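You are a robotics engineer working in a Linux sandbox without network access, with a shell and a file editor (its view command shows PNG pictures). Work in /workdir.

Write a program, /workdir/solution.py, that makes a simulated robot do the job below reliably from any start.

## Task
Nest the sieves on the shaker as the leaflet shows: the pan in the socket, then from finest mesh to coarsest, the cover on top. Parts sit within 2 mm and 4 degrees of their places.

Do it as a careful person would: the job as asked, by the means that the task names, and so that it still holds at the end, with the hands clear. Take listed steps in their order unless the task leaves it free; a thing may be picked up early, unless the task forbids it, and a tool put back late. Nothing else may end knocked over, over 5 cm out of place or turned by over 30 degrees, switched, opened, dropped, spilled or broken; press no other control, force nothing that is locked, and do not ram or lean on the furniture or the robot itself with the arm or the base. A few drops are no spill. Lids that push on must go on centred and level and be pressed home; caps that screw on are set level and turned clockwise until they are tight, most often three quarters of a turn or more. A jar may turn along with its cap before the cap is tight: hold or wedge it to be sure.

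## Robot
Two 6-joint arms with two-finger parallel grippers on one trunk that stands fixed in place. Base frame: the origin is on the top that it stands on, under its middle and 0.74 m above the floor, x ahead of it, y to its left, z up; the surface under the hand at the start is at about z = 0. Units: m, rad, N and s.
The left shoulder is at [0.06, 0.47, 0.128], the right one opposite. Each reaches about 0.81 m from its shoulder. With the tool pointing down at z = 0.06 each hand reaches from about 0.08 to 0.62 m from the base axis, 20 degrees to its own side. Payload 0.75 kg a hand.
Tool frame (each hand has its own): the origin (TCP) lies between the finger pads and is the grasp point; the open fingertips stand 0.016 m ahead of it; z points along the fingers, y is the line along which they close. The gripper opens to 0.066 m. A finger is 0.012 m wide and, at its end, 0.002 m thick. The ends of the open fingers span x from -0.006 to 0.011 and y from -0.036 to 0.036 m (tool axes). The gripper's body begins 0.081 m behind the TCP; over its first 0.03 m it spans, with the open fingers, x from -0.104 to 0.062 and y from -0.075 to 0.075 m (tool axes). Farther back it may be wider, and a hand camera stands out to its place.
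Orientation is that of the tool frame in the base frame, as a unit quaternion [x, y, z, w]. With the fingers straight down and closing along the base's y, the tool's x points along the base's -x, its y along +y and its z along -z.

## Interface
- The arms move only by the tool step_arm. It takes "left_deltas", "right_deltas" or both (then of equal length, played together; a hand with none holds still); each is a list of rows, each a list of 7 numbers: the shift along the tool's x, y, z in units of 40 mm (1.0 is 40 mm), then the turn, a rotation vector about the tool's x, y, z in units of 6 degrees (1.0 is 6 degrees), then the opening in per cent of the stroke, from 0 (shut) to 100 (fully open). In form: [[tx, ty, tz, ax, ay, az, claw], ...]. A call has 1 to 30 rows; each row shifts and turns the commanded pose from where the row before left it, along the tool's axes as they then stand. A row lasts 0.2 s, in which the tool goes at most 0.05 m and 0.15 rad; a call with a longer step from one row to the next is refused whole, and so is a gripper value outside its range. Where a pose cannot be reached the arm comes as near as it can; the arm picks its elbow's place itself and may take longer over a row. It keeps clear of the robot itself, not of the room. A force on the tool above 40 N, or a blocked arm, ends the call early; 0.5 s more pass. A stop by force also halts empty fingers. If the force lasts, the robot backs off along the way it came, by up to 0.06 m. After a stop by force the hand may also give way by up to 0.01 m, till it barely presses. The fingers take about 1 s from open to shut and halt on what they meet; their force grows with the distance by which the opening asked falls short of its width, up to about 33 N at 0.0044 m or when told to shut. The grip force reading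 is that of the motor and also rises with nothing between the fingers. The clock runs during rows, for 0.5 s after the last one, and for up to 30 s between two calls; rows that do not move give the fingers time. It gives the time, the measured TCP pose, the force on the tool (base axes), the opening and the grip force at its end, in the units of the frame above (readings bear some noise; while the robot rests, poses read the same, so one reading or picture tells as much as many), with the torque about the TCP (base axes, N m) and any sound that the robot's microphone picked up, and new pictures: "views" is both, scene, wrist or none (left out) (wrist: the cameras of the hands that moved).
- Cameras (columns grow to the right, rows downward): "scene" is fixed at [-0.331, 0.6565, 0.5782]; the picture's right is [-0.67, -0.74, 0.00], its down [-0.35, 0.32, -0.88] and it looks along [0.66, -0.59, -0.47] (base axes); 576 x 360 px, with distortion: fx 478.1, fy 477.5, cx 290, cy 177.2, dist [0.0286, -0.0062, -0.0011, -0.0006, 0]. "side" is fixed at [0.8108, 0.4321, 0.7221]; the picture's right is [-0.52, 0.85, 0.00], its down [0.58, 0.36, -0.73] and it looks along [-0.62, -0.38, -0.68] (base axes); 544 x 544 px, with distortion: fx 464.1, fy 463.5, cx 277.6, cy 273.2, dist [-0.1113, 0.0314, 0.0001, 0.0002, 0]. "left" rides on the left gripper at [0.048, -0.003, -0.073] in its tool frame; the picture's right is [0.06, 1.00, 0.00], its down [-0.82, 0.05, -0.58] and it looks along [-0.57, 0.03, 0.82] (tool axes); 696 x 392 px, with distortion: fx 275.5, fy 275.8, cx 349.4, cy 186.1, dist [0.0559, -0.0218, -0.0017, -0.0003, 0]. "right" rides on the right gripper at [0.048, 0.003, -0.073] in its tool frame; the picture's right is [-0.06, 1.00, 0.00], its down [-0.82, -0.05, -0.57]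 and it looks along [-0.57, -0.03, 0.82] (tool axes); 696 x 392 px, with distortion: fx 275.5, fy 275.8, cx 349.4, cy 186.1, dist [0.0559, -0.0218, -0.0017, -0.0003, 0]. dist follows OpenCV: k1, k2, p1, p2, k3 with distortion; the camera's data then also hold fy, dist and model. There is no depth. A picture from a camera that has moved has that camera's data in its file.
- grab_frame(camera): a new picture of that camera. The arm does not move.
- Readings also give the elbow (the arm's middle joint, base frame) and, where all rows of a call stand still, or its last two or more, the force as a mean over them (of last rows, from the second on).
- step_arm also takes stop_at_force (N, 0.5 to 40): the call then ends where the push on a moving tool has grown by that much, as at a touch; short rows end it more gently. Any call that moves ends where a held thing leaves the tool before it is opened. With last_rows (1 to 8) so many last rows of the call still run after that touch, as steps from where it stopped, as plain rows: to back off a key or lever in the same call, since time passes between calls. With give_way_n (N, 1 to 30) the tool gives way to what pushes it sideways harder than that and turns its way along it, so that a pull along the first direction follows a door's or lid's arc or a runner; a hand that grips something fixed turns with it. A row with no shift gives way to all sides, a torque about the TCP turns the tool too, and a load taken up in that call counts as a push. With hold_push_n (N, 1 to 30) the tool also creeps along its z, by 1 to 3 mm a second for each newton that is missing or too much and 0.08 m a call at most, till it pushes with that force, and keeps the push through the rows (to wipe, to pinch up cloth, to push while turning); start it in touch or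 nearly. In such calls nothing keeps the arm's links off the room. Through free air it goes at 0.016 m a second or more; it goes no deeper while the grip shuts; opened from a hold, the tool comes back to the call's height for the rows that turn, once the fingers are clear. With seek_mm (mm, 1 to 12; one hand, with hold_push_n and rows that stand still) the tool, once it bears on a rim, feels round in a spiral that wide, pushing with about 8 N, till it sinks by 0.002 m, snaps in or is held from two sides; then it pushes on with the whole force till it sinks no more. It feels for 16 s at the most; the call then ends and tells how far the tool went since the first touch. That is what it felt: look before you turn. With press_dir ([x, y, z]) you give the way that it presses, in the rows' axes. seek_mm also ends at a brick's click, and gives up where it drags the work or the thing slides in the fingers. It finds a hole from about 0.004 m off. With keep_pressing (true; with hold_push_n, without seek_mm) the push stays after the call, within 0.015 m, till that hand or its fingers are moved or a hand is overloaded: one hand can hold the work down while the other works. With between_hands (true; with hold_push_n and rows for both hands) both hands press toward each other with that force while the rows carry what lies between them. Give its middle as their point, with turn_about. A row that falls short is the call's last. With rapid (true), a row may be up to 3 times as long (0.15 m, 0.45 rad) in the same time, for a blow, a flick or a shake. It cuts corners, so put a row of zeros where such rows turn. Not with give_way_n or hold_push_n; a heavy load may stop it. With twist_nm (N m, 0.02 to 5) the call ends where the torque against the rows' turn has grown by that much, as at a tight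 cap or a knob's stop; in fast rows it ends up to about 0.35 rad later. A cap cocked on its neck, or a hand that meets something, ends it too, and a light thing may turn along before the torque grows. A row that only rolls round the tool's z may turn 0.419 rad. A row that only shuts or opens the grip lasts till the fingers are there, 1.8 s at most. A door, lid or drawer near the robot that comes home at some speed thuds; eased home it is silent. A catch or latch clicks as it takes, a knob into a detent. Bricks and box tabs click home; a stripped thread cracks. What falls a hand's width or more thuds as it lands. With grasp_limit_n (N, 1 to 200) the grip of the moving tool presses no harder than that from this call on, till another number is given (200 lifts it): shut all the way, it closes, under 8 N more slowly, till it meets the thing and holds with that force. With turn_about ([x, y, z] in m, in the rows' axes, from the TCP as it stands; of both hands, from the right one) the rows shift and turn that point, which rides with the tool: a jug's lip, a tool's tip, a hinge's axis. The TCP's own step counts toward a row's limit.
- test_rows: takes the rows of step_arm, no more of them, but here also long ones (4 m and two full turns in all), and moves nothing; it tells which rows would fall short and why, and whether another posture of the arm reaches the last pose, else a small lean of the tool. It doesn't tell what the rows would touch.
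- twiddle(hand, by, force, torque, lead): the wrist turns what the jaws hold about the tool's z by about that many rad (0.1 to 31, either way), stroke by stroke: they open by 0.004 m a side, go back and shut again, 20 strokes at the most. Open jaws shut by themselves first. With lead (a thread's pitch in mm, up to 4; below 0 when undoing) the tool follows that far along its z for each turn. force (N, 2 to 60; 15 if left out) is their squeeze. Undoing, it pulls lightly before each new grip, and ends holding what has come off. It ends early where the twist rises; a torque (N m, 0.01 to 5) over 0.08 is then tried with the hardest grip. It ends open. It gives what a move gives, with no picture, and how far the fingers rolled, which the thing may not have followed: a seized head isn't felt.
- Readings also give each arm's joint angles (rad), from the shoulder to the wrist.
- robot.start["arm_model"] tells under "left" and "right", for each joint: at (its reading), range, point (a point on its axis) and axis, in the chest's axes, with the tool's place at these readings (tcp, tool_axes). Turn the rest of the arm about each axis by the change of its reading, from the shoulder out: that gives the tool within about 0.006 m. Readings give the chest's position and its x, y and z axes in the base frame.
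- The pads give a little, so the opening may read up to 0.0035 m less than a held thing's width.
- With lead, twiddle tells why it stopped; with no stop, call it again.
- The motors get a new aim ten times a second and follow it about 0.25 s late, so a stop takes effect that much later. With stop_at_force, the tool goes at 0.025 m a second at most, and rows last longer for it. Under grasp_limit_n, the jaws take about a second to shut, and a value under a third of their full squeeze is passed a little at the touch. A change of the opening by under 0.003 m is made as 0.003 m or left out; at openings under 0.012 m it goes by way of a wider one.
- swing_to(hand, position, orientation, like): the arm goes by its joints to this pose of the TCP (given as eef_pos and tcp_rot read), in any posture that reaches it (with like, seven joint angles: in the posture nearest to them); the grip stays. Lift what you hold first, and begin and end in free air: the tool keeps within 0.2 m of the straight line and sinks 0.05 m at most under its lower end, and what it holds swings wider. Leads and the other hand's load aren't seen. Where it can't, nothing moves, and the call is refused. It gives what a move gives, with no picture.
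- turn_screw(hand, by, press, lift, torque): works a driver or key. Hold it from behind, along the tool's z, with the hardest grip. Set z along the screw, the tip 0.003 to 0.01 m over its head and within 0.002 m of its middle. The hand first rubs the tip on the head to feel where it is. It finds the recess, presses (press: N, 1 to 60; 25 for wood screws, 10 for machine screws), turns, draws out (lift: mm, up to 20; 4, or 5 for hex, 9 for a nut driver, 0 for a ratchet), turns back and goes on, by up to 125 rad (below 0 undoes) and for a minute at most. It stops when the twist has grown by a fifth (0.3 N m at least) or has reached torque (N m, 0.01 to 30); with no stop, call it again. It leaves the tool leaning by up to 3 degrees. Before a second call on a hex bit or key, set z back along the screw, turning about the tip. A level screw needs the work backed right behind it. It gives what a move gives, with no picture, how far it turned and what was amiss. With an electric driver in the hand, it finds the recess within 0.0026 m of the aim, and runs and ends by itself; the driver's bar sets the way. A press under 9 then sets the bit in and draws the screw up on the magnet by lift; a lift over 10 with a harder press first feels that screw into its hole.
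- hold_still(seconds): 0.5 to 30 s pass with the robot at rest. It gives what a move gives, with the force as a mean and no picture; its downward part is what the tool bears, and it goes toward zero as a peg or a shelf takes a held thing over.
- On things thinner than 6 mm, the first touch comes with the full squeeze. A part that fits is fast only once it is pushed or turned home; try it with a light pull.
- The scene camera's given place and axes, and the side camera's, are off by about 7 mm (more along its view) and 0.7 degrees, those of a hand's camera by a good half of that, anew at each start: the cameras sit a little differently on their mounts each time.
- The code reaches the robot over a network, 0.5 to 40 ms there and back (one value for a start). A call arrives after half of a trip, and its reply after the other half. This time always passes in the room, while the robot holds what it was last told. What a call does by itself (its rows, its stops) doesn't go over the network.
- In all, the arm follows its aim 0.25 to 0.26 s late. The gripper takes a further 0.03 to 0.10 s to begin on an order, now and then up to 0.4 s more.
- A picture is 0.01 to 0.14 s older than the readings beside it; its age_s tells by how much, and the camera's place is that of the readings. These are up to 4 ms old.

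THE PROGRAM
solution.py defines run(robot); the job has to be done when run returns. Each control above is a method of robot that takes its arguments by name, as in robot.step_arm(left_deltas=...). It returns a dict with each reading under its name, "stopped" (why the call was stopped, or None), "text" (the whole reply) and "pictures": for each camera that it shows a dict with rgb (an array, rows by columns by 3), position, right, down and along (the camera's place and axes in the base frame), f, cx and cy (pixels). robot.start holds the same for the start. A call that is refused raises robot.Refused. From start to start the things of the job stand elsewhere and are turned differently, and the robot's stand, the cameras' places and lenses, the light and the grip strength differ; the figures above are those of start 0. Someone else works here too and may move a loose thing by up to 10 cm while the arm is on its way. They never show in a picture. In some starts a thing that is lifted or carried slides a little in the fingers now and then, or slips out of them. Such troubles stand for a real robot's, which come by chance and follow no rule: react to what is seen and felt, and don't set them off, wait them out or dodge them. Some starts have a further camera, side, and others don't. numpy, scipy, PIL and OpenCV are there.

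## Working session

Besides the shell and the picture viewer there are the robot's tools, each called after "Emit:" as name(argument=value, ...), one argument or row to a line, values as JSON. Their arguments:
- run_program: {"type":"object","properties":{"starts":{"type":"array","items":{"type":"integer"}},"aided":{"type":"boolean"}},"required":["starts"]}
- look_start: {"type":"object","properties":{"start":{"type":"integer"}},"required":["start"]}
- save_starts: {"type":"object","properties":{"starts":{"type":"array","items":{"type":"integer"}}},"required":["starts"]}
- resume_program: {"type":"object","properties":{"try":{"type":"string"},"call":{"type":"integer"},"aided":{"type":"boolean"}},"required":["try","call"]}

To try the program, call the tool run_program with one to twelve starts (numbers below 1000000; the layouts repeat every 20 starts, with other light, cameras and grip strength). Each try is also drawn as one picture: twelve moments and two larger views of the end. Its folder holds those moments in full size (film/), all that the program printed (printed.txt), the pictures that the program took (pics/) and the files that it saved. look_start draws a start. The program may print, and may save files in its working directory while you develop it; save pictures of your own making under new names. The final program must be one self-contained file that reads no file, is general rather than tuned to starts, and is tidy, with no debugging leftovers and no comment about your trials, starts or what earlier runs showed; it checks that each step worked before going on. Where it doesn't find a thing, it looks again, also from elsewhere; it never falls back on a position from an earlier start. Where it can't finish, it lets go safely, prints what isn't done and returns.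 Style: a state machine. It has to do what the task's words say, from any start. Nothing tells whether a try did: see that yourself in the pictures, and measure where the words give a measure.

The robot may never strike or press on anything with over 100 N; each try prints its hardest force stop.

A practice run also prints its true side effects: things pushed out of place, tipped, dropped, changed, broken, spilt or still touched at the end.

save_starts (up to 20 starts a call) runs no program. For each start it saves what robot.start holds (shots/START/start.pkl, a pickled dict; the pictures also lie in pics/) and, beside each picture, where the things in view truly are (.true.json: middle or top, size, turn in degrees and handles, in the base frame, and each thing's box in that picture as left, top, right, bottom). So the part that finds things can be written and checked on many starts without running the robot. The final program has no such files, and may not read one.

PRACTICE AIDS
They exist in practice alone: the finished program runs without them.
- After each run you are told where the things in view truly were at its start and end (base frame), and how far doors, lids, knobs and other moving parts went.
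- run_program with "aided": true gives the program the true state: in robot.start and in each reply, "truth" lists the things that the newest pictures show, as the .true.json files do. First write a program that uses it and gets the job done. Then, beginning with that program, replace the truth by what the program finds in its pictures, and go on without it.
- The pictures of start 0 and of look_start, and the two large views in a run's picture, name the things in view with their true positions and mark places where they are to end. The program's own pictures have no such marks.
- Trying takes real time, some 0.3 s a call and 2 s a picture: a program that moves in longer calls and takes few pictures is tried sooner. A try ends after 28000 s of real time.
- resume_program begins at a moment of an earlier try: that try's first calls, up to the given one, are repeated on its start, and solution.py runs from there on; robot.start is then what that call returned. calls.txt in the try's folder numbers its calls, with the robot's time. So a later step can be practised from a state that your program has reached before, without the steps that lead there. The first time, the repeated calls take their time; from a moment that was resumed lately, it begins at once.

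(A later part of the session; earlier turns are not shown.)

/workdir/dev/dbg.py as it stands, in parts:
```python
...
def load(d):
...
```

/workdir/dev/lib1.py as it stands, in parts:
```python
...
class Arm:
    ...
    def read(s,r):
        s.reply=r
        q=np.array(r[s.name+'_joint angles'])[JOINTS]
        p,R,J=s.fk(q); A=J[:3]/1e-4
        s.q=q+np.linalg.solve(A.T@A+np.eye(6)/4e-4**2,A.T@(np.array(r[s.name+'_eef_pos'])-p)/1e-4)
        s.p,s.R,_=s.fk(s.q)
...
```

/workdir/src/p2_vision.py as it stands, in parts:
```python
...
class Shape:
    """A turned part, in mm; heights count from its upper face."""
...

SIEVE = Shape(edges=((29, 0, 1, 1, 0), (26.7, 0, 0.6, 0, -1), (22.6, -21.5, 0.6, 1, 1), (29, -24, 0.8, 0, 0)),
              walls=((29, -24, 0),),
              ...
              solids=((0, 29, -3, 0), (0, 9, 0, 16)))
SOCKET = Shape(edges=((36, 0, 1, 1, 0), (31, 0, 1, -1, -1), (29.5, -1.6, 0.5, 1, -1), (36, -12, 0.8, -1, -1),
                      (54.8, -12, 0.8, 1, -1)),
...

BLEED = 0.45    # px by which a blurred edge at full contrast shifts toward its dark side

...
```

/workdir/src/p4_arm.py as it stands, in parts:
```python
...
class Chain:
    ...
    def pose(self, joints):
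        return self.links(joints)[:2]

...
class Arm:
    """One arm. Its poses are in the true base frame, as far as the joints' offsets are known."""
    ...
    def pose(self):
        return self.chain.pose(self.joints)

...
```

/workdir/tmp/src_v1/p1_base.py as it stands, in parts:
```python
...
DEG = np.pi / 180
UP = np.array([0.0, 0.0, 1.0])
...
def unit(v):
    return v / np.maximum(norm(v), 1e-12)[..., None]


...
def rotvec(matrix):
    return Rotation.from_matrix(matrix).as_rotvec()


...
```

```bash
cd /workdir; cat src/p5_plan.py; cat dev/hook.py dev/build.py
```

```text
# ---------------------------------------------------------------- planning

@dataclass(frozen=True)
class Kind:
    """How a kind of part is held and seated (m)."""
    shape: Shape
    width: float    # between the fingers
    crest: float    # its highest point, over its upper face
    tips: float     # the fingertips in the grip, over its upper face
    rise: float     # its upper face when seated, over that of what it sits in
    dip: float      # how far it then reaches into that


PAN_KIND = Kind(PAN, 58 * MM, 0.0, -15.5 * MM, 19 * MM, 12 * MM)
SIEVE_KIND = Kind(SIEVE, 58 * MM, 0.0, -19 * MM, 24 * MM, 7 * MM)
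COVER_KIND = Kind(COVER, 18 * MM, 17 * MM, 4.5 * MM, 3 * MM, 7 * MM)

# From the bottom up: the pan, the 63, 90, 125, 180, 250, 355 and 500 micron sieves, the cover.
NEST = ("pan", "purple", "blue", "green", "yellow", "orange", "red", "black", "cover")
KINDS = {name: {"pan": PAN_KIND, "cover": COVER_KIND}.get(name, SIEVE_KIND) for name in NEST}

# Points on the outside of the open hand, in the tool frame.
HAND = MM * np.array(
    [(x, side * y, z) for side in (-1, 1)
     for xs, y, z in (((-3, 10), 36, 16), ((-5, 13), 39, 3), ((-7, 16), 43, -12), ((-10, 21), 48, -30),
                      ((-14, 28), 65, -55), ((-25, 10, 45), 75, -81), ((-25, 45), 75, -111), ((-104, -60, 62), 25, -81),
                      ((-104, 62), 25, -111), ((55,), 15, -65), ((-40, 40), 35, -150), ((-40, 40), 35, -200))
     for x in xs])


def clearance(points, posts):
    """The least distance from points to the table and to upright cylinders (x, y, radius, top)."""
    aside = norm(points[:, None, :2] - posts[:, :2]) - posts[:, 2]
    above = points[:, None, 2] - posts[:, 3]
    outside = np.hypot(np.maximum(aside, 0), np.maximum(above, 0))
    return min((outside + np.minimum(np.maximum(aside, above), 0)).min(), points[:, 2].min() + 0.006)


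def hand_clearance(arm, joints, posts, load=np.zeros((0, 3))):
    origin, axes, points, _ = arm.chain.links(joints)
    forearm = np.linspace(points[2], points[4], 5) - 0.045 * UP
    return clearance(np.vstack([origin + np.vstack([HAND, load]) @ axes.T, forearm]), posts)


def grip_for(kind, lean):
    """Where a part belongs in the tool frame when the tool leans so far from the part's axis."""
    axis = np.array([-np.sin(lean), 0, -np.cos(lean)])
    pad, tip = np.array([3, 0, 6]) * MM, np.array([9, 0, 16]) * MM
    return Pose(pad + ((tip - pad) @ axis - kind.tips) * axis, axis)


def tool_for(grip, goal, heading):
    """The tool pose that puts a part, held with this grip, at a goal."""
    axes = pointing(heading, np.arctan2(-grip.axis[0], -grip.axis[2]))
    axes = turn(swing(axes @ grip.axis, UP)) @ axes
    axes = turn(swing(UP, goal.axis)) @ axes
    return goal.top - axes @ grip.top, axes


def hover_for(origin, axes, axis):
    """The pose before a grasp from which the camera sees the whole part."""
    return origin + 0.028 * axis - 0.025 * axes[:, 2], axes


@dataclass(frozen=True)
class Grasp:
    cost: float
    arm: Arm
    heading: float
    grip: Pose


def plan_grasp(arm, kind, pose, seat, posts):
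    """The best heading and lean with which an arm can both take a part and bring it to its seat."""
    chain, options = arm.chain, []
    for lean in np.arange(15, 56, 5) * DEG:
        grip = grip_for(kind, lean)
        far = chain.ease(chain.solve(*tool_for(grip, seat.raised(0.04), chain.heading(seat.top))))
        if far < 0:
            continue
        for swerve in np.arange(-120, 121, 10) * DEG:
            heading = chain.heading(pose.top) + swerve
            origin, axes = tool_for(grip, pose, heading)
            postures = [chain.solve(*tool) for tool in ((origin, axes), hover_for(origin, axes, pose.axis))]
            ease = min(chain.ease(joints) for joints in postures)
            if ease < 0:
                continue
            room = min(hand_clearance(arm, joints, posts) for joints in postures)
            cost = (((lean - 25 * DEG) / (20 * DEG)) ** 2 + (swerve / (60 * DEG)) ** 2
                    + (max(0.3 - far, 0) / 0.15) ** 2 + (max(0.3 - ease, 0) / 0.15) ** 2
                    + (max(0.018 - room, 0) / 0.006) ** 2 + 30 * max(axes[0, 2] * -1 - 0.1, 0) ** 2)
            options.append(Grasp(cost, arm, heading, grip))
    return min(options, key=lambda option: option.cost, default=None)


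def plan_look(arm, point, distance, posts):
    """A posture whose camera looks down on a point, as steeply as the arm can."""
    chain, options = arm.chain, []
    for lean in np.arange(-10, 46, 5) * DEG:
        for swerve in np.arange(-90, 91, 30) * DEG:
            axes = pointing(chain.heading(point) + swerve, lean)
            joints = chain.solve(point - axes @ (arm.mount[0] + distance * unit(np.array([-0.38, 0, 1]))), axes)
            ease = chain.ease(joints)
            if ease > 0:
                room = hand_clearance(arm, joints, posts)
                options.append((lean + 0.5 * abs(swerve) + 2 * max(0.2 - ease, 0) + 100 * max(0.03 - room, 0), joints))
    return min(options, key=lambda option: option[0])[1] if options else None


def plan_route(arm, goal, posts, load):
    """Postures that lead to a goal, by way of higher or nearer ones where things are in the way."""
    chain = arm.chain

    def detours(joints):
        origin, axes = chain.pose(joints)
        inward = unit((chain.shoulder - origin) * [1, 1, 0])
        vias = [chain.solve(origin + up * UP + back * inward, axes)
                for up, back in ((0.05, 0), (0.12, 0), (0.03, 0.08), (0.1, 0.12), (0.22, 0.05))]
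        return [[]] + [[via] for via in vias if chain.ease(via) > -0.05]

    legs = {}

    def cost(route):
        for a, b in zip(route, route[1:]):
            if (id(a), id(b)) not in legs:
                length = norm(chain.pose(a)[0] - chain.pose(b)[0]) + 0.1 * norm(a - b)
                steps = np.linspace(a, b, int(length / 0.02) + 3)[1:-1]
                rooms = np.array([hand_clearance(arm, joints, posts, load) for joints in steps])
                legs[id(a), id(b)] = 0.05 + length + 300 * (np.maximum(0.035 - rooms, 0) ** 2).sum()
        return sum(legs[id(a), id(b)] for a, b in zip(route, route[1:]))

    here = arm.joints
    if cost([here, goal]) < 0.07 + norm(chain.pose(here)[0] - chain.pose(goal)[0]) + 0.1 * norm(here - goal):
        return [goal]
    firsts, lasts = detours(here), detours(goal)
    return min(([here] + first + last + [goal] for first in firsts for last in lasts), key=cost)[1:]



# ======== development hooks
import pickle, time, traceback
np.set_printoptions(precision=1, suppress=True, linewidth=200)
LOG=dict(fits=[],moves=[],truth=[]); ST=dict(n=0,state='',truth={},job=None,quiet=0)
def _short(n): return n.split()[0] if 'test' in n else n.split()[-1]
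_shoot=Arm.shoot
def shoot(s):
    g=s.robot.grab_frame
    class R:
        def grab_frame(_,camera):
            r=g(camera=camera); ST['n']+=1; r['pictures'][camera]['n']=ST['n']
            ST['truth']={_short(t['name']):t for t in r.get('truth') or []}; LOG['truth'].append(ST['truth']); return r
    rb=s.robot; s.robot=R()
    try: return _shoot(s)
    finally: s.robot=rb
Arm.shoot=shoot
_vi=View.__init__
def vi(s,picture,*a): _vi(s,picture,*a); s.n=picture.get('n',0); s.meta={k:v for k,v in picture.items() if k!='rgb'}
View.__init__=vi
_mask=View.mask_fingers
def mask(s,*a): s.maskargs=a; _mask(s,*a)
View.mask_fingers=mask
_locate=locate
SH={id(v):k for k,v in list(globals().items()) if isinstance(v,Shape)}
def locate(view,shape,guess,*a,**k):
    f=_locate(view,shape,guess,*a,**k)
    if not ST['quiet']:
        P=lambda p:(p.top,p.axis); j=ST['job']
        LOG['fits'].append(dict(n=view.n,state=ST['state'],name=NEST[min(j.level,8)],shape=SH.get(id(shape)),meta=view.meta,eye=view.eye,axes=view.axes,mask=view.maskargs,screens=[(a,P(b)) for a,b in view.screens],guess=(P(guess.pose),guess.across,guess.along,guess.tilt),fit=P(f.pose),match=f.match,shown=f.shown,arm=view.arm.name))
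        print('   fit#%d pic%d %s m%.2f s%.2f d'%(len(LOG['fits'])-1,view.n,SH.get(id(shape)),f.match,f.shown),(f.pose.top-guess.pose.top)/MM,'tilt',f.pose.axis[:2]/DEG,'tool',f.pose.into(*view.tool).top/MM)
    return f
def quiet(fn):
    def w(*a,**k):
        ST['quiet']+=1
        try: return fn(*a,**k)
        finally: ST['quiet']-=1
    return w
_scan=quiet(Job.scan)
def scan(s,view,*a):
    r=_scan(s,view,*a); print('   scan pic',view.n,{n:round(float(f.match),2) for n,f in r.items()},'socket' in s.world.latest)
    LOG.setdefault('scans',[]).append(dict(n=view.n,meta=view.meta,eye=view.eye,axes=view.axes,mask=view.maskargs,level=s.level,arm=view.arm.name)); return r
Job.scan=scan
_nudge=Arm.nudge
def nudge(s,shift,*a,**k):
    p=s.pose[0]; _nudge(s,shift,*a,**k); j=ST['job']; h=turn(UP*s.chain.heading(p)).T; ex=''
    if j.held and ST['state'] in('lower',): ex='err %s'%(h@(j.held.out_of(*s.pose).top-j.target.top)/MM)
    print('     nudge',h@shift/MM,(a[0]/DEG if a else ''),'got',h@(s.pose[0]-p)/MM,'lag',((s.chain.solve(*s.aim)-s.read)*1000).round(),ex)
Arm.nudge=nudge
_play=Arm.play
def play(s,aims):
    r0=s.read; a0=s.chain.solve(*s.aim); way=[s.chain.solve(*a) for a in aims[-3:]]
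    try: _play(s,aims)
    finally: LOG['moves'].append(dict(state=ST['state'],arm=s.name,a0=a0,r0=r0,aim=s.chain.solve(*s.aim),read=s.read,way=way,n=len(aims),held=bool(ST['job'].held),off=s.offsets))
Arm.play=play
_travel=Arm.travel
def travel(s,ps):
    _travel(s,ps); print('     travel',len(ps),'to',s.chain.pose(ps[-1])[0]/MM,'short',(s.pose[0]-s.chain.pose(ps[-1])[0])/MM)
Arm.travel=travel
_record=World.record
def record(s,name,view,pose,*a,**k):
    _record(s,name,view,pose,*a,**k); x=s.sightings[-1]
    LOG.setdefault('sight',[]).append(dict(name=name,arm=x.arm.name,read=x.read,seen=(x.seen.top,x.seen.axis),track=x.track,upright=x.upright,n=view.n,state=ST['state'],level=ST['job'].level,shift=x.arm.shift))
World.record=record
def tr(n):
    t=ST['truth'].get(n); return (np.round(np.array(t['centre'])*1000).astype(int).tolist(),t['tilt']) if t else None
def wrap(name):
    fn=getattr(Job,name)
    def w(s):
        ST['state']=name; ST['job']=s; t0=time.process_time()
        print('>',name,NEST[min(s.level,8)],s.arm and s.arm.name,'try',s.tries)
        r=fn(s)
        if name in('choose',) and s.grasp: print('   grasp cost %.1f lean %.0f swerve %.0f'%(s.grasp.cost,np.arctan2(-s.grasp.grip.axis[0],-s.grasp.grip.axis[2])/DEG,(s.grasp.heading-s.grasp.arm.chain.heading(s.world.sightings[-1].pose.top))/DEG),'offsets',s.arm.offsets/DEG)
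        if name in('align','lower','release') and ST['truth']:
            l=s.level; print('   truth',NEST[l],tr(NEST[l]),'on',tr(NEST[l-1] if l else 'shaker'))
        if name=='accept': print('   astray est',(s.world.place(s.base)-s.world.place('socket'))/MM,'socket',s.world.place('socket')/MM)
        if name=='grip': print('   opening',s.arm.opening)
        return r
    w.__name__=name; setattr(Job,name,w)
for _n in STATES: wrap(_n)
def run(robot):
    j=Job(robot); ST['job']=j; LOG['start']={k:({c:{a:b for a,b in p.items() if a!='rgb'} for c,p in v.items()} if k=='pictures' else v) for k,v in robot.start.items()}
    try: j.run()
    except Exception: traceback.print_exc(file=__import__('sys').stdout)
    finally:
        pickle.dump(LOG,open('log.pkl','wb')); print('END level',j.level,'pics',ST['n'],'cpu',round(time.process_time()))
        print('\n'*30)
import glob,sys,re
s=''.join(open(f).read() for f in sorted(glob.glob('/workdir/src/p[0-9]*.py')))
s=re.sub(r'\n{4,}','\n\n\n',s)
if 'debug' in sys.argv:
    st=re.findall(r'\n    def (\w+)\(self\):',s[s.index('# ---- the states'):])
    s+='\nSTATES=%r\n'%[x for x in st if x!='plan']+open('/workdir/dev/hook.py').read()
open('/workdir/solution.py','w').write(s); compile(s,'s','exec'); print(len(s.splitlines()),'lines')
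```

```bash
cd /workdir; cat src/p6_job.py
```

```text
# ---------------------------------------------------------------- the job

class Job:
    """A state machine: each state is a method that returns the next one."""

    TRIES = 8

    def __init__(self, robot):
        self.robot = robot
        self.arms = [Arm(robot, "left"), Arm(robot, "right")]
        self.world = World(self.arms)
        self.level = 0          # how many parts are nested
        self.tries = 0          # spent on the next part
        self.arm = None         # the arm that is at work
        self.grasp = None
        self.held = None        # the held part's pose in the tool frame
        self.source = None      # where it was taken from
        self.target = None      # where it is to sit

    def run(self):
        state = self.survey
        while state:
            try:
                state = state()
            except Interrupted as reason:
                print("A move ended early:", reason)
                state = self.recover

    # ---- what the states share

    @property
    def name(self):
        return NEST[self.level]

    @property
    def kind(self):
        return KINDS[self.name]

    @property
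    def base(self):
        """The name of what the next part goes into."""
        return NEST[self.level - 1] if self.level else "socket"

    def seat(self):
        return Pose(self.world.where(self.base).top + self.kind.rise * UP, UP)

    def posts(self, without=None):
        """What the hands must keep clear of, as upright cylinders."""
        posts = [(0, 0, 0.05, 1.0)] + [(*arm.chain.shoulder[:2], 0.11, 0.03) for arm in self.arms]
        for name in self.world.latest:
            x, y, z = self.world.where(name).top
            if name == "socket":
                posts += [(x, y, 0.104, z - 0.018), (x, y, 0.056, z - 0.011), (x, y, 0.037, z)]
            elif name != without:
                slope = norm(self.world.where(name).axis[:2])
                posts.append((x, y, 0.03 + 0.012 * slope, z + KINDS[name].crest + 0.029 * slope))
        return np.array(posts)

    def move(self, goal):
        load = np.zeros((0, 3))
        if self.held:
            frame, _ = local_frames(self.held.top, self.held.axis, self.arm.mount[0])
            ring = [(29 * np.cos(a), 29 * np.sin(a), h) for a in np.arange(8) * np.pi / 4 for h in (0, -31)]
            load = self.held.top + MM * np.array(ring) @ frame
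        self.arm.travel(plan_route(self.arm, goal, self.posts(), load))

    def park(self):
        side = self.arm.side
        self.move(self.arm.chain.solve(np.array([0.25, 0.38 * side, 0.25]), pointing(-20 * DEG * side, 0)))

    def move_to_see(self, point, distance):
        joints = plan_look(self.arm, point, distance, self.posts())
        if joints is not None:
            self.move(joints)

    def take_over(self, arm):
        if self.arm not in (None, arm):
            self.park()
        self.arm = arm

    def scan(self, view):
        """Notes the loose parts that a view shows, and the socket while it is empty."""
        socket = find_socket(view) if "socket" not in self.world.latest else None
        if socket:
            self.world.record("socket", view, socket.pose, 0.035)
        shaker = [self.world.where("socket").top] if "socket" in self.world.latest else []
        found = find_parts(view, NEST[self.level:], shaker)
        for name, fit in found.items():
            self.world.record(name, view, fit.pose, 0.03)
        return found

    def measure(self, view, name, guess, match=0.5, shown=0.45):
        """Fits a part near a guess and notes it; None if the view does not bear it out."""
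        fit = locate(view, KINDS[name].shape if name in KINDS else SOCKET, guess)
        good = bears_out(view, name, fit, match, shown) if name in KINDS else fit.match > 0.42 and fit.shown > shown
        if good:
            self.world.record(name, view, fit.pose, 0.02)
        return fit.pose if good else None

    def measure_held(self, view, doubt):
        """Finds the held part in the fingers anew; False if it is not there."""
        if self.arm.opening < self.kind.width - 0.008:
            return False
        for widen in (1, 3):
            guess = Guess(self.held.out_of(*view.tool), widen * doubt, widen * doubt, widen * doubt / 0.025)
            fit = locate(view, self.kind.shape, guess)
            if fit.match > 0.5:
                self.held = fit.pose.into(*view.tool)
                view.screens = [(((0, 30.5, -32 if self.name != "cover" else -10, 1.5),), fit.pose)]
                return True
        return False

    def plan(self):
        pose, posts = self.world.where(self.name), self.posts(self.name)
        grasps = [plan_grasp(arm, self.kind, pose, self.seat(), posts) for arm in self.arms]
        return min(filter(None, grasps), key=lambda grasp: grasp.cost, default=None)

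    def seated(self, view):
        """Looks for the part on the nest; whether it sits level and fully down there."""
        seat = self.seat()
        pose = (self.measure(view, self.name, Guess(seat, 3 * MM, 3 * MM, 3 * DEG))
                or self.measure(view, self.name, Guess(seat.raised(0.006), 9 * MM, 6 * MM, 12 * DEG)))
        if not pose:
            return False
        error = pose.top - seat.top
        return abs(error[2]) < 3.5 * MM and norm(error[:2]) < 6 * MM and pose.axis[2] > np.cos(3.2 * DEG)

    def steer_held(self, top, slack, pace):
        """Lowers the held part until its upper face is at a point."""
        return self.arm.close_in(top - self.arm.pose[1] @ self.held.top, UP, slack, pace)

    def let_go(self):
        """Opens the fingers a little, rises clear of the part and draws back to see all of it."""
        arm, self.held = self.arm, None
        arm.set_claw(min(self.kind.width + 0.014, FULL_OPENING))
        arm.rise_to(arm.pose[0][2] + self.kind.crest - self.kind.tips + 0.01)
        arm.claw = 100.0
        arm.nudge(0.005 * UP - 0.025 * arm.pose[1][:, 2])

    # ---- the states

    def survey(self):
        """Looks over both boards, and calibrates each camera by its own fingers."""
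        views = []
        for arm, y in zip(self.arms, (0.2, -0.28)):
            self.arm, shots = arm, [(self.robot.start["pictures"][arm.name], arm.read, arm.opening)]
            for x, lean in ((0.2, -25), (0.32, -20)):
                self.move(arm.chain.solve(np.array([x, y, 0.27]), pointing(0, lean * DEG)))
                shots.append(arm.shoot())
            self.park()
            arm.shift = camera_shift([(picture, *arm.chain.pose(read)) for picture, read, _ in shots])
            views += [(arm, shot) for shot in shots[1:]]
        for arm, shot in views:
            self.scan(arm.view(shot))
            self.world.calibrate()
        return self.view_socket

    def view_socket(self):
        """Each hand takes a close look at the socket, which ties the two arms together."""
        for arm in self.arms:
            if "socket" not in self.world.latest:
                return self.search
            self.take_over(arm)
            top = self.world.where("socket").top
            self.move_to_see(top, 0.17)
            view = arm.view()
            if not self.measure(view, "socket", Guess(Pose(top, UP), 9 * MM, 6 * MM, 2 * DEG)):
                self.world.forget("socket")
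                self.scan(view)
            self.world.calibrate()
        return self.choose

    def search(self):
        """Looks from place after place for what is missing."""
        self.tries += 1
        if self.tries > self.TRIES:
            return self.finish
        missing = "socket" if "socket" not in self.world.latest else self.name
        places = [np.array([x, y, 0.03]) for x in (0.18, 0.3, 0.42) for y in (-0.42, -0.25, -0.1, 0.1, 0.28)]
        earlier = [s.pose.top for s in self.world.sightings if s.name == missing]
        origin = earlier[-1] if earlier else np.array([0.3, 0.0, 0.0])
        for place in sorted(places, key=lambda place: norm(place - origin)):
            arm = self.arms[int(place[1] < 0)]
            joints = plan_look(arm, place, 0.3, self.posts())
            if joints is not None:
                self.take_over(arm)
                self.move(joints)
                self.scan(arm.view())
                if missing in self.world.latest:
                    return self.view_socket if missing == "socket" else self.choose
        return self.finish

    def choose(self):
        """Picks the arm for the next part and looks at the part from above."""
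        if self.level == len(NEST) or self.tries >= self.TRIES:
            return self.finish
        if self.name not in self.world.latest or "socket" not in self.world.latest:
            return self.search
        self.tries += 1
        self.grasp = self.plan()
        if not self.grasp:
            return self.finish
        self.take_over(self.grasp.arm)
        pose = self.world.where(self.name)
        self.move_to_see(pose.top, 0.2)
        view = self.arm.view()
        if self.name not in self.scan(view) and not self.measure(view, self.name, Guess(pose, 6 * MM, 6 * MM, 6 * DEG)):
            self.world.forget(self.name)
            return self.search
        self.world.calibrate()
        self.grasp = self.plan()
        return self.reach if self.grasp and self.grasp.arm is self.arm else self.choose

    def reach(self):
        """Brings the open fingers round the part, looking again at each stage."""
        arm, grasp, pose = self.arm, self.grasp, self.world.where(self.name)
        origin, axes = hover_for(*tool_for(grasp.grip, pose, grasp.heading), pose.axis)
        self.move(arm.chain.solve(origin, axes))
        arm.rise_to(origin[2] - 6 * MM)
        clear = self.kind.crest - self.kind.tips + 7 * MM
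        for doubt, height, slack in ((5 * MM, clear, 1.5 * MM), (3 * MM, 0.0, MM)):
            pose = self.measure(arm.view(), self.name, Guess(pose, doubt, doubt, 5 * DEG))
            if not pose:
                return self.withdraw
            origin, axes = tool_for(grasp.grip, pose, grasp.heading)
            if height:
                arm.square_up(axes)
            if not arm.close_in(origin + height * pose.axis, pose.axis, slack, 10 * MM):
                return self.withdraw
        return self.grip

    def grip(self):
        """Shuts the fingers, lifts the part and checks that it came along."""
        arm, self.source = self.arm, self.world.where(self.name)
        self.held = self.source.into(*arm.pose)
        arm.set_claw(0.0)
        if abs(arm.opening - self.kind.width) > 0.005:
            return self.withdraw
        self.world.forget(self.name)
        arm.rise_to(arm.pose[0][2] + 0.045)
        return self.carry if self.measure_held(arm.view(), 3 * MM) else self.lost

    def carry(self):
        """Takes the part to the nest's side, from where the camera sees past it."""
        arm, seat = self.arm, self.seat()
        heading = arm.chain.heading(seat.top)
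        goal = Pose(seat.top + turn(UP * heading) @ [-0.012, 0.068 * arm.side, self.kind.dip + 0.024], UP)
        origin, axes = tool_for(self.held, goal, arm.chain.heading(goal.top))
        self.move(arm.chain.solve(origin, axes))
        arm.rise_to(origin[2] - 3 * MM)
        view = arm.view()
        if not self.measure_held(view, 2 * MM):
            return self.lost
        guess = Guess(Pose(self.world.where(self.base).top, UP), 4 * MM, 3 * MM, 1.5 * DEG)
        if not self.measure(view, self.base, guess):
            self.tries += 1
            return self.carry if self.tries % 2 else self.set_down
        self.world.calibrate()
        return self.align

    def align(self):
        """Centres the part just over its seat, by what shows of the rim below it."""
        arm, seat, held = self.arm, self.seat(), self.held
        origin, axes = tool_for(held, seat, arm.chain.heading(seat.top))
        arm.rise_to(origin[2] + self.kind.dip + 0.021)
        arm.nudge((origin - arm.pose[0]) * [1, 1, 0], rotvec(axes @ arm.pose[1].T))
        arm.square_up(axes)
        self.steer_held(seat.top + (self.kind.dip + 0.009) * UP, 1.2 * MM, 6 * MM)
        view = arm.view()
        if not self.measure_held(view, MM):
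            return self.lost
        if self.held.out_of(*arm.pose).axis[2] < np.cos(2.5 * DEG):
            return self.retry
        below = Guess(Pose(self.world.where(self.base).top, UP), 1.5 * MM, 0.3 * MM, 0.3 * DEG)
        fit = locate(view, KINDS[self.base].shape if self.level else SOCKET, below)
        # Each part has play in the next; some of it is used to keep the nest over the socket's axis.
        astray = (self.world.place(self.base) - self.world.place("socket")) * [1, 1, 0]
        upright = -unit(astray) * min(0.5 * norm(astray), 0.6 * MM)
        self.target = Pose((fit.pose if fit.match > 0.4 else below.pose).top + upright + self.kind.rise * UP, UP)
        return self.lower

    def lower(self):
        """Lowers the part into its seat, without bearing on the nest."""
        top = self.target.top
        if self.steer_held(top + (self.kind.dip + 0.002) * UP, 0.8 * MM, 3 * MM):
            self.steer_held(top + MM * UP, 0.35 * MM, 3 * MM)
        if not self.measure_held(self.arm.view(), MM):
            return self.lost
        pose = self.held.out_of(*self.arm.pose)
        return self.release if pose.top[2] - top[2] < 3.5 * MM and pose.axis[2] > np.cos(4 * DEG) else self.retry

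    def retry(self):
        """Lifts a part that did not go in, for another try."""
        self.tries += 1
        self.arm.rise_to(self.arm.pose[0][2] + 0.03)
        return self.carry if self.tries < self.TRIES else self.set_down

    def release(self):
        """Lets go and checks that the part sits level in its place."""
        self.let_go()
        return self.accept if self.seated(self.arm.view()) else self.inspect

    def accept(self):
        self.level, self.tries = self.level + 1, 0
        self.world.calibrate()
        return self.choose

    def inspect(self):
        """Looks at the nest after a mishap: the part may sit on it, and those below may be gone."""
        self.tries += 1
        self.move_to_see(self.seat().top, 0.17)
        view = self.arm.view()
        if self.seated(view):
            return self.accept
        if self.name in self.world.latest:
            return self.choose
        while not self.measure(view, self.base, Guess(self.world.where(self.base), 5 * MM, 3 * MM, 2 * DEG)):
            self.world.forget(self.base)
            if not self.level:
                return self.search
            self.level -= 1
        return self.choose

    def withdraw(self):
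        """Opens the fingers and rises, to look for the part again."""
        self.held = None
        self.arm.set_claw(FULL_OPENING)
        self.arm.rise_to(self.arm.pose[0][2] + 0.04)
        return self.choose

    def lost(self):
        """The part is not in the fingers as it should be."""
        if self.arm.opening > self.kind.width - 0.008:
            return self.set_down
        print("The", self.name, "part has left the fingers.")
        self.withdraw()
        return self.inspect

    def set_down(self):
        """Puts the held part back where it was taken from."""
        arm = self.arm
        origin, axes = tool_for(self.held, self.source, self.grasp.heading)
        self.move(arm.chain.solve(origin + 0.045 * UP, axes))
        arm.close_in(origin + MM * UP, UP, 1.5 * MM, 6 * MM)
        self.let_go()
        self.measure(arm.view(), self.name, Guess(self.source, 5 * MM, 5 * MM, 8 * DEG))
        return self.inspect

    def recover(self):
        """Rises after a move that was stopped."""
        self.tries += 1
        if self.tries > 2 * self.TRIES:
            print("Not nested:", ", ".join(NEST[self.level:]))
            return None
        if self.held and self.arm.opening < self.kind.width - 0.008:
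            self.arm.set_claw(FULL_OPENING)
        self.arm.rise_to(self.arm.pose[0][2] + 0.03)
        self.arm.resume()
        if self.held and self.arm.claw == 0:
            return self.retry
        self.held = None
        return self.inspect if "socket" in self.world.latest else self.search

    def finish(self):
        if self.arm:
            self.park()
        if self.level < len(NEST):
            print("Not nested:", ", ".join(NEST[self.level:]))


def run(robot):
    Job(robot).run()
```

```bash
cd /workdir; python3 - <<'E'
import re
p='src/p2_vision.py'; s=open(p).read()
a=s.index('SIEVE = Shape('); b=s.index('SOCKET = Shape(')
s=s[:a]+'''SIEVE = Shape(edges=((29, 0, 1, 1, 0), (27, 0, 0.6, 0, -1), (22.4, -22.4, 0.6, 1, 1), (29, -24, 0.8, 0, 0)),
              walls=((29, -24, 0),),
              solids=((27, 29, -24, 0),))
PAN = Shape(edges=((29, 0, 1, 1, 1), (27, 0, 0.6, -1, -1), (26, -29.2, 0.4, 0, 0), (29, -30.3, 0.5, 0, 0)),
            walls=((29, -30.3, 0),),
            solids=((27, 29, -30.3, 0),))
COVER = Shape(edges=((29, 0, 1, 1, 0), (8, 17, 0.8, 1, 0), (9, 0, 1, -1, -1)),
              walls=((9, 0, 16),),
              solids=((0, 29, -3, 0), (0, 9, 0, 16)))
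'''+s[b:]
s=s.replace('BLEED = 0.45','BLEED = 0.32')
open(p,'w').write(s)
E
cat dev/an2.py dev/an3.py dev/an7.py dev/fits.py; ls runs runs/009* | head -40; cat runs/009*13*/calls.txt 2>/dev/null | head -5
```

```text
import sys,re,numpy as np
np.set_printoptions(precision=1,suppress=True,linewidth=200)
for run in sys.argv[1:]:
    import os
    T=open(run+('/debug.txt' if os.path.exists(run+'/debug.txt') else '/printed.txt')).read().split('\n'); print(run); sock=None
    for i,l in enumerate(T):
        if l.startswith('> lower'): name,arm=l.split()[2:4]; n=0
        if 'err [' in l: err=l[l.index('err'):]; n+=1
        if l.startswith('> release'): rel=i
        m=re.search(r"truth \w+ \(\[(.*?)\], \d+\) on \(\[(.*?)\]",l)
        if m:
            a,b=(np.array(eval(x)) for x in m.groups())
            if 'truth pan' in l: sock=b
        if 'astray' in l:
            f=[x for x in T[rel:i] if 'fit#' in x][0]
            print('  %-7s%s n%2d %-22s after %-18s est %-18s true %s'%(name,arm[0],n,err,f[f.index(' d ')+3:f.index(' tilt')],l[l.index('['):l.index(']')+1],(a-sock)[:2] if sock is not None else ''))
import sys
exec(open('/workdir/dev/dbg.py').read())
np.set_printoptions(precision=1,suppress=True,linewidth=200,formatter={'float':lambda x:'%5.1f'%x})
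class A: pass
def arms_of(L):
    out={}
    for h in('left','right'):
        a=A(); a.name=h; a.chain=Chain(L['start'],h); a.offsets=np.zeros(6)
        o,R=np.array(L['start'][h+'_eef_pos']),Rotation.from_quat(L['start'][h+'_tcp_rot']).as_matrix()
        a.mount=(R.T@(np.array(L['start']['pictures'][h]['position'])-o),); out[h]=a
    return out
def world_of(L,upto=None):
    arms=arms_of(L); w=World(list(arms.values()))
    for s in L['sight'][:upto]:
        x=Sighting(s['name'],arms[s['arm']],s['read'],Pose(*s['seen']),s['track'],s['upright']); x.info=s; w.sightings.append(x); w.latest[x.name]=x
    for _ in range(3): w.calibrate()
    return w
def truth_top(L,s):
    n='shaker' if s.name=='socket' else s.name
    t=L['truth'][s.info['n']-1].get(n)
    return None if t is None else true_top(n,t) if n!='cover' else np.array(t['centre'])-0.0035*UP
if __name__=='__main__':
  for run in sys.argv[1:]:
    L=pickle.load(open(run+'/log.pkl','rb')); w=world_of(L); print(run,[a.offsets/DEG for a in w.arms])
    for h in('left','right'):
        for s in w.sightings:
            t=truth_top(L,s)
            if s.arm.name==h and t is not None and t[2]>0.07:
                H=turn(UP*s.arm.chain.heading(t)).T
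                print('  ',h[0],'%-7s %-11s'%(s.name,s.info['state']),H@(s.pose.top-t)/MM,'tilt',(H@s.pose.axis)[:2]/DEG)
# bundle adjustment of the shapes
import sys
runs=sys.argv[1:]; __name__='x'
exec(open('/workdir/dev/fits.py').read())
np.set_printoptions(precision=2,suppress=True,linewidth=200,formatter={'float':lambda x:'%5.2f'%x})
D=[]
for run in runs:
    L=pickle.load(open(run+'/log.pkl','rb'))
    for f in L['fits']:
        if f['match']>0.45 and f['shown']>0.55: D.append((f['shape'],mkview(run,f),Pose(*f['fit'])))
for name in('SIEVE','PAN','COVER','SOCKET'):
    sh=globals()[name]; data=[[v,P] for n,v,P in D if n==name]; E=len(sh.edges)
    for it in range(4):
        H=np.zeros((2*E+1,)*2); g=np.zeros(2*E+1); ms=[]
        for d in data:
            v=d[0]; fit=refine(v,sh,Guess(d[1],3*MM,3*MM,5*DEG),np.zeros(5),(0.8,0.6,0.6)); P=d[1]=fit.pose; ms.append(fit.match)
            pts,pix,nor,w,s,shade=[x[0] for x in v.trace(sh,P.top[None],P.axis[None],48)]
            eid=np.concatenate([[k]*int(48*min(1,e[0]/16)) for k,e in enumerate(sh.edges)]); eid=np.r_[eid,[99]*(len(w)-len(eid))].astype(int)
            u=(w>0)&s; pts,pix,nor,shade,eid,w=pts[u],pix[u],nor[u],shade[u],eid[u],w[u]
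            cen=P.top+((pts-P.top)@P.axis)[:,None]*P.axis; inw=np.sign(((pix-v.project(cen))*nor).sum(1))
            wh,cl=v.edges_near(pix,nor,shade*inw,2); pull=cl**2*np.exp(-0.5*(wh/0.9)**2); k=pull.argmax(1); r=wh[np.arange(len(k)),k]; W=w*pull.max(1)
            sl=lambda dp:((v.project(pts+dp*0.1*MM)-pix)*nor).sum(1)/0.1
            B=Guess(P,1,1,1).basis()
            Jp=np.array([sl(b) for b in B]+[sl(np.cross(b,pts-P.top)/0.03) for b in B[:2]]).T
            a,b=[sample(v.image,(pix+x*nor)[None])[0].mean(1)+1 for x in(1.5,-1.5)]
            Js=np.array([x*(eid==e) for e in range(E) for x in(sl(unit(pts-cen)),sl(P.axis))]+[-(a-b)/(a+b)]).T
            J=np.c_[Jp,Js]; N=(J.T*W)@J; n=(J.T*W)@r; X=np.linalg.solve(N[:5,:5]+1e-3*np.eye(5),np.c_[N[:5,5:],n[:5]])
            H+=N[5:,5:]-N[5:,:5]@X[:,:-1]; g+=n[5:]-N[5:,:5]@X[:,-1]
        pr=np.ones(2*E+1)*3; pr[:2]=1e9; pr[3]=1e9 if name!='COVER' else 3
        x=np.linalg.solve(H+np.diag(pr),g); xs=np.linalg.solve((H+np.diag(pr))[:-1,:-1],g[:-1])
        sh=replace(sh,edges=tuple((e[0]+xs[2*k],e[1]+xs[2*k+1])+e[2:] for k,e in enumerate(sh.edges)))
        if name in('SIEVE','PAN'): sh=replace(sh,solids=((min(26.7,sh.edges[1][0]),min(29,sh.edges[3][0]),max(sh.edges[3][1],sh.solids[0][2]),0),)) if False else sh
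        print(name,len(data),'match %.3f'%np.mean(ms),np.array([e[:2] for e in sh.edges]).ravel(),'bleed+%.2f'%x[-1])
# usage: fits.py run cols size fit#...   (whole picture with the fit drawn if size==0)
import sys,os
exec(open('/workdir/dev/dbg.py').read())
def pics(run): return [f for f in sorted(glob.glob(run+'/pics/*.png'),key=lambda f:int(os.path.basename(f).split('_')[0])) if not os.path.basename(f).startswith('000')]
def mkview(run,f):
    v=View(dict(f['meta'],rgb=cv2.imread(pics(run)[f['n']-1])[...,::-1])); v.eye,v.axes=f['eye'],f['axes']; v.mask_fingers(*f['mask']); v.tool=f['mask'][:2]
    v.screens=[(a,Pose(*b)) for a,b in f.get('screens',[])]; return v
if __name__=='__main__':
    cols,size=int(sys.argv[1]),int(sys.argv[2]); ims=[]
    for a in sys.argv[3:]:
        if a.startswith('runs'): run=a; L=pickle.load(open(run+'/log.pkl','rb')); continue
        f=L['fits'][int(a)]; v=mkview(run,f); sh=globals()[f['shape']]; P=Pose(*f['fit']); txt='%s #%s %s m%.2f s%.2f'%(run.split('_')[-1],a,f['state'],f['match'],f['shown'])
        if size: ims.append(draw(v,sh,P,size,txt))
        else:
            im=(255*(v.image[...,::-1].clip(0,255)/255)**0.75).astype(np.uint8).copy(); pts,pix,nor,w,s,_=v.trace(sh,P.top[None],P.axis[None],48)
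            for p,x,y in zip(pix[0],w[0],s[0]):
                if x>0 and y: cv2.circle(im,(int(p[0]*8),int(p[1]*8)),8,(255,0,255),-1,cv2.LINE_AA,3)
            cv2.putText(im,txt,(3,386),0,0.5,(0,255,255),1); ims.append(im)
    cv2.imwrite('/workdir/tmp/a.png',mont(ims,cols))
runs:
002_start0
003_start0
004_start1
005_start1
006_start1
007_start13
007_start16
007_start18
007_start2
007_start6
007_start9
008_start2
009_start1
009_start13
009_start16
009_start18
009_start3
009_start6

runs/009_start1:
calls.txt
film
film.png
log.pkl
pics
printed.txt
solution.py

runs/009_start13:
calls.txt
film
film.png
log.pkl
pics
printed.txt
solution.py

runs/009_start16:
calls.txt
1 2.0 s step_arm
2 2.0 s grab_frame
3 3.9 s step_arm
4 3.9 s grab_frame
5 7.5 s step_arm
```

```bash
cd /workdir; grep -n -m40 -E "^>|grasp cost|travel|nudge" runs/009_start13/printed.txt | cut -c1-200; python3 - <<'E'
import pickle,numpy as np
np.set_printoptions(precision=3,suppress=True,linewidth=200)
L=pickle.load(open('/workdir/runs/009_start13/log.pkl','rb'))
print(L['start'].keys()); print(L['start']['arm_model']['right'])
for m in L['moves'][:16]: print(m['state'],m['arm'],m['aim'],m['read'])
E
```

```text
1:> survey pan None try 0
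2:     travel 1 to [199.9 200.  270. ] short [0.8 1.7 2.3]
3:     travel 1 to [319.9 199.9 270. ] short [-2.8  0.3  2.2]
4:     travel 1 to [250.  379.9 250. ] short [ 0.9 -1.8  0.6]
5:     travel 1 to [ 200.1 -280.1  270. ] short [ 4.3  2.3 -2.1]
6:     travel 1 to [ 320.1 -280.1  270. ] short [-3.  -1.1  2.3]
7:     travel 1 to [ 250.  -380.1  250. ] short [ 0.5  0.3 -1.2]
12:> view_socket pan right try 0
13:     travel 1 to [ 250.  -380.1  250. ] short [-0.2 -1.2 -1.9]
14:     travel 1 to [271.8 -34.  163.8] short [2.3 2.  0.6]
16:     travel 1 to [250.  379.9 250. ] short [ 1.  -0.9 -2.1]
17:     travel 1 to [281.4 -44.4 167.9] short [ 0.  -1.4  4.5]
19:> choose pan right try 0
20:     travel 1 to [ 176.7 -336.3  152.3] short [0.6 1.3 0.3]
22:   grasp cost 1.1 lean 15 swerve -40 offsets [-0.4 -0.1  0.2 -0.2  0.8  1.1]
23:> reach pan right try 1
24:     travel 2 to [ 153.  -334.6   87.1] short [1.3 0.8 3.6]
26:     nudge [0. 0. 0.] [-0.9  1.1  0.2] got [-0.8 -1.6 -1.7] lag [-14.  19. -11.  22.  -4. -24.] 
27:     nudge [ 5.2 -2.8 -8.9]  got [ 6.5 -0.5 -7.5] lag [-13.  20.  -5.  18.  -0. -22.] 
28:     nudge [-0.  -4.3 -9.3]  got [ 0.8 -4.2 -8.9] lag [-10.  16.  -1.  18.  -1. -19.] 
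29:     nudge [ 0.3 -1.9 -6.8]  got [ 0.3 -2.  -5.9] lag [-12.  20.  -0.  18.  -6. -18.] 
30:     nudge [ 0.5 -0.5 -3.6]  got [ 0.8 -0.3 -2.4] lag [-11.  23.   3.  16. -11. -14.] 
31:     nudge [-0.2 -0.5 -2.3]  got [-0.2 -0.1 -0.6] lag [-13.  29.   7.  11. -20.  -8.] 
32:     nudge [ 0.  -0.4 -1.9]  got [0. 0. 0.] lag [-16.  35.  12.   6. -30.  -2.] 
33:     nudge [ 0.  -0.4 -1.9]  got [0. 0. 0.] lag [-19.  42.  17.   0. -40.   5.] 
34:     nudge [ 0.  -0.4 -1.9]  got [0. 0. 0.] lag [-22.  49.  21.  -6. -50.  12.] 
35:     nudge [ 0.  -0.4 -1.9]  got [ 0.  -0.  -0.1] lag [-25.  56.  26. -11. -60.  19.] 
36:     nudge [ 0.  -0.5 -1.9]  got [0. 0. 0.] lag [-28.  63.  30. -18. -70.  26.] 
37:     nudge [ 0.  -0.5 -1.9]  got [0. 0. 0.] lag [-31.  70.  34. -24. -80.  33.] 
38:     nudge [ 0.  -0.5 -1.9]  got [0. 0. 0.] lag [-34.  77.  38. -31. -90.  40.] 
39:     nudge [ 0.  -0.5 -1.9]  got [0. 0. 0.] lag [ -37.   85.   43.  -38. -101.   48.] 
40:     nudge [ 0.  -0.5 -1.9]  got [-0.1 -0.1 -0. ] lag [ -40.   93.   47.  -45. -111.   56.] 
41:     nudge [ 0.1 -0.4 -1.9]  got [0. 0. 0.] lag [ -43.  101.   50.  -53. -122.   65.] 
42:     nudge [ 0.1 -0.4 -1.9]  got [0. 0. 0.] lag [ -46.  110.   54.  -61. -132.   74.] 
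43:> withdraw pan right try 1
44:     nudge [ 0.  0. 48.]  got [-3.9 -2.4 39.6] lag [ -46.   38.   51.  -15. -104.   16.] 
45:> choose pan right try 1
46:     travel 1 to [ 173.9 -337.1  153.2] short [-5.9  1.8 23.1]
48:   grasp cost 1.1 lean 15 swerve -40 offsets [-0.3 -0.1  0.3 -0.2  1.   0.9]
49:> reach pan right try 2
dict_keys(['stopped', 'text', 'time_s', 'left_eef_pos', 'left_tcp_rot', 'left_wrist_force', 'left_torque', 'left_opening', 'left_gripper_force', 'left_joint angles', 'left_elbow', 'right_eef_pos', 'right_tcp_rot', 'right_wrist_force', 'right_torque', 'right_opening', 'right_gripper_force', 'right_joint angles', 'right_elbow', 'chest position', 'chest axes', 'truth', 'pictures', 'arm_model'])
{'at': [0.91787, 0.36704, 0.0, 1.02294, -0.00035, 1.76383, 0.91525], 'range': [[-3.05433, 3.05433], [-1.81514, 1.22173], [0.0, 0.0], [0.03491, 3.10669], [-3.05433, 3.05433], [-1.8326, 2.19911], [-3.05433, 3.05433]], 'point': [[0.06, -0.47, -0.048], [0.06, -0.47, 0.0], [0.06, -0.47, 0.0], [0.1592, -0.3403, 0.2587], [0.2787, -0.1841, 0.2946], [0.3385, -0.1059, 0.3126], [0.3377, -0.107, 0.2079]], 'axis': [[0.0, 0.0, 1.0], [-0.7943, 0.6075, 0.0], [0.0, 0.0, 0.0], [-0.7943, 0.6075, 0.0], [0.5976, 0.7814, 0.1799], [-0.7943, 0.6075, -0.0003], [-0.0072, -0.0099, -0.9999]], 'slides': [False, False, False, False, False, False, False], 'tcp': [0.3371, -0.1079, 0.1129], 'tool_axes': [[-1.0, -0.0018, 0.0064], [-0.0019, 0.9999, -0.0099], [-0.0064, -0.0099, -0.9999]]}
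survey left [ 0.877 -0.025  1.524  0.353  1.913  0.95 ] [ 0.878 -0.031  1.519  0.342  1.916  0.953]
survey left [0.689 0.243 1.151 0.243 2.011 0.762] [0.689 0.23  1.161 0.249 2.006 0.768]
survey left [ 0.443 -0.489  1.963  0.     1.668  0.092] [ 0.44  -0.477  1.952  0.009  1.677  0.092]
survey right [ 0.701 -0.213  1.727  0.299  1.955  0.767] [ 0.702 -0.201  1.719  0.292  1.946  0.766]
survey right [0.524 0.074 1.38  0.188 1.987 0.573] [0.521 0.059 1.391 0.197 1.984 0.569]
survey right [ 0.441 -0.488  1.962  0.     1.668  0.092] [ 0.427 -0.485  1.964  0.015  1.665  0.084]
view_socket right [ 0.441 -0.488  1.959 -0.005  1.658  0.075] [ 0.429 -0.485  1.964  0.003  1.659  0.067]
view_socket left [ 1.173  0.783  0.563  0.003  1.773 -0.043] [ 1.17   0.784  0.56  -0.005  1.78  -0.04 ]
view_socket left [ 0.443 -0.493  1.961  0.     1.653  0.053] [ 0.444 -0.483  1.961  0.001  1.653  0.051]
view_socket right [ 1.091  0.584  0.919 -0.006  1.801 -0.024] [ 1.09   0.571  0.925 -0.005  1.798 -0.02 ]
choose right [ 0.864 -0.453  2.272 -0.001  1.485 -0.034] [ 0.869 -0.449  2.268 -0.003  1.485 -0.033]
reach right [ 1.686 -0.631  2.722 -0.62   1.153  1.765] [ 1.694 -0.648  2.722 -0.633  1.16   1.78 ]
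reach right [ 1.66  -0.627  2.712 -0.599  1.148  1.721] [ 1.674 -0.647  2.723 -0.621  1.152  1.745]
reach right [ 1.62  -0.591  2.727 -0.62   1.086  1.723] [ 1.633 -0.611  2.732 -0.639  1.086  1.744]
reach right [ 1.594 -0.573  2.755 -0.64   1.037  1.734] [ 1.604 -0.59   2.757 -0.658  1.038  1.753]
reach right [ 1.582 -0.554  2.773 -0.656  1.001  1.75 ] [ 1.593 -0.574  2.773 -0.675  1.007  1.769]
```

```bash
cd /workdir; cat > tmp/probe_tail.py <<'E'

import pickle, time
def run(robot):
    arm=Arm(robot,'right'); ch=arm.chain
    def rows_to(poses):
        rows=[]; o,R=arm.aim
        for p,A in poses:
            rows.append([*(R.T@(p-o)/0.04).tolist(),*(rotvec(R.T@A)/(6*DEG)).tolist(),100.0]); o,R=p,A
        return rows
    q=np.array([1.582,-0.554,2.773,-0.656,1.001,1.75]); o,R=ch.pose(q)
    t0=time.time()
    f=open('probe.txt','w')
    for dz in (0.05,0.01,0.0,-0.005,-0.01,-0.02):
        r=robot.test_rows(right_deltas=rows_to([(o+0.1*UP,R),(o+dz*UP,R)])); print(dz,{k:v for k,v in r.items() if k not in('truth',)},file=f)
    print(time.time()-t0,file=f)
    rng=np.random.default_rng(0); D=[]
    for i in range(700):
        q=np.array([rng.uniform(-0.5,1.8),rng.uniform(-1.0,0.2),rng.uniform(2.3,3.05),rng.uniform(-1.2,1.2),rng.uniform(0.3,1.7),rng.uniform(-2.5,2.5)])
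        o,R=ch.pose(q)
        if o[2]<0.005 or R[2,2]>-0.4: continue
        try:
            r=robot.test_rows(right_deltas=rows_to([(o+0.15*UP+0.1*unit((o-ch.shoulder)*[1,1,0]),R),(o,R)])); D.append((q,r['text']))
        except robot.Refused as e: D.append((q,'REF '+str(e)))
    pickle.dump(D,open('probe.pkl','wb')); print(len(D),time.time()-t0)
E
cat src/p1_base.py src/p2_vision.py src/p4_arm.py tmp/probe_tail.py > solution.py
```

```text
(no output)
```

Emit:
run_program(
  starts=[13],
  aided=true,
)

```text
start 13: the program ran to its end; ended at 9 s after 514 calls; force stops 0; side effects: none; picture: runs/010_start13/film.png
truly, at the start (base frame, m): sieve shaker middle [0.279, -0.044, 0.042], turned 89.0 degrees; receiver pan middle [0.182, -0.335, 0.023], turned -56.0 degrees; purple test sieve middle [0.391, 0.153, 0.021], turned -17.0 degrees; blue test sieve middle [0.386, -0.248, 0.024], turned -130.0 degrees; green test sieve middle [0.232, 0.309, 0.026], turned -87.0 degrees; yellow test sieve middle [0.29, -0.211, 0.026], turned -14.0 degrees; orange test sieve middle [0.351, 0.323, 0.026], turned 162.0 degrees; red test sieve middle [0.27, 0.221, 0.026], turned -169.0 degrees; black test sieve middle [0.365, -0.352, 0.022], turned -105.0 degrees; sieve cover middle [0.3, 0.136, 0.024], turned 0.0 degrees; wide sieve board middle [0.279, 0.223, 0.005], turned -87.0 degrees; sieve nest leaflet middle [0.561, 0.246, 0.133], turned -89.0 degrees; short sieve board middle [0.288, -0.256, 0.005], turned -95.0 degrees
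truly, at the end (base frame, m): sieve shaker middle [0.279, -0.044, 0.042], turned 89.0 degrees; receiver pan middle [0.182, -0.335, 0.023], turned -56.0 degrees; purple test sieve middle [0.391, 0.153, 0.021], turned -17.0 degrees; blue test sieve middle [0.386, -0.248, 0.024], turned -130.0 degrees; green test sieve middle [0.232, 0.309, 0.026], turned -87.0 degrees; yellow test sieve middle [0.29, -0.211, 0.026], turned -14.0 degrees; orange test sieve middle [0.351, 0.323, 0.026], turned 162.0 degrees; red test sieve middle [0.27, 0.221, 0.026], turned -169.0 degrees; black test sieve middle [0.365, -0.352, 0.022], turned -105.0 degrees; sieve cover middle [0.3, 0.136, 0.024], turned 0.0 degrees; wide sieve board middle [0.279, 0.223, 0.005], turned -87.0 degrees; sieve nest leaflet middle [0.561, 0.246, 0.133], turned -89.0 degrees; short sieve board middle [0.288, -0.256, 0.005], turned -95.0 degrees
508 49.83441710472107
```

```bash
cd /workdir; cut -c1-900 runs/010_start13/probe.txt; python3 - <<'E'
import pickle,re,collections
D=pickle.load(open('/workdir/runs/010_start13/probe.pkl','rb'))
c=collections.Counter(re.sub(r'-?[\d.]+','#',t) for q,t in D)
for k,v in c.most_common(12): print(v,k[:500])
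E
```

```text
0.05 {'stopped': None, 'text': 'every row is in reach', 'every row is in reach': '', 'pictures': {}}
0.01 {'stopped': None, 'text': 'every row is in reach', 'every row is in reach': '', 'pictures': {}}
0.0 {'stopped': None, 'text': 'every row is in reach', 'every row is in reach': '', 'pictures': {}}
-0.005 {'stopped': None, 'text': "right hand would fall short: row 2 (row 2: the arm would meet the robot's body; short by 0.006 m and 0.0 rad; no clear posture reaches the last pose from here; it does with the tool turned by [-0.209, -0.052, -0.14] rad about the base axes)", 'right hand would fall short': "row 2 (row 2: the arm would meet the robot's body; short by 0.006 m and 0.0 rad; no clear posture reaches the last pose from here; it does with the tool turned by [-0.209, -0.052, -0.14] rad about the base axes)", 'pictures': {}}
-0.01 {'stopped': None, 'text': "right hand would fall short: row 2 (row 2: the arm would meet the robot's body; short by 0.011 m and 0.0 rad; no clear posture reaches the last pose from here; it does with the tool turned by [-0.209, -0.052, -0.14] rad about the base axes)", 'right hand would fall short': "row 2 (row 2: the arm would meet the robot's body; short by 0.011 m and 0.0 rad; no clear posture reaches the last pose from here; it does with the tool turned by [-0.209, -0.052, -0.14] rad about the base axes)", 'pictures': {}}
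-0.02 {'stopped': None, 'text': "right hand would fall short: row 2 (row 2: the arm would meet the robot's body; short by 0.02 m and 0.0 rad; no clear posture reaches the last pose from here; it does with the tool turned by [-0.192, 0.14, -0.105] rad about the base axes)", 'right hand would fall short': "row 2 (row 2: the arm would meet the robot's body; short by 0.02 m and 0.0 rad; no clear posture reaches the last pose from here; it does with the tool turned by [-0.192, 0.14, -0.105] rad about the base axes)", 'pictures': {}}
0.5800442695617676
311 every row is in reach
101 right hand would fall short: row # (row #: the arm would meet the robot's body; short by # m and # rad; no clear posture reaches the last pose from here)
53 right hand would fall short: row # (row #: the arm would meet the robot's body; short by # m and # rad; no clear posture reaches the last pose from here; it does with the tool turned by [#, #, #] rad about the base axes)
21 right hand would fall short: row #, # (row #: joint # at its end (# is at the shoulder); short by # m and # rad; another posture of the arm reaches the last pose)
13 right hand would fall short: row #, # (row #: joint # at its end (# is at the shoulder); short by # m and # rad; no clear posture reaches the last pose from here)
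4 right hand would fall short: row #, # (row #: the arm would meet the robot's body; short by # m and # rad; no clear posture reaches the last pose from here)
3 right hand would fall short: row #, # (row #: joint # at its end (# is at the shoulder); short by # m and # rad; no clear posture reaches the last pose from here; it does with the tool turned by [#, #, #] rad about the base axes)
1 right hand would fall short: row # (row #: joint # at its end (# is at the shoulder); short by # m and # rad; another posture of the arm reaches the last pose)
1 right hand would fall short: row #, # (row #: the arm can't take that pose from this posture; short by # m and # rad; no clear posture reaches the last pose from here)
```

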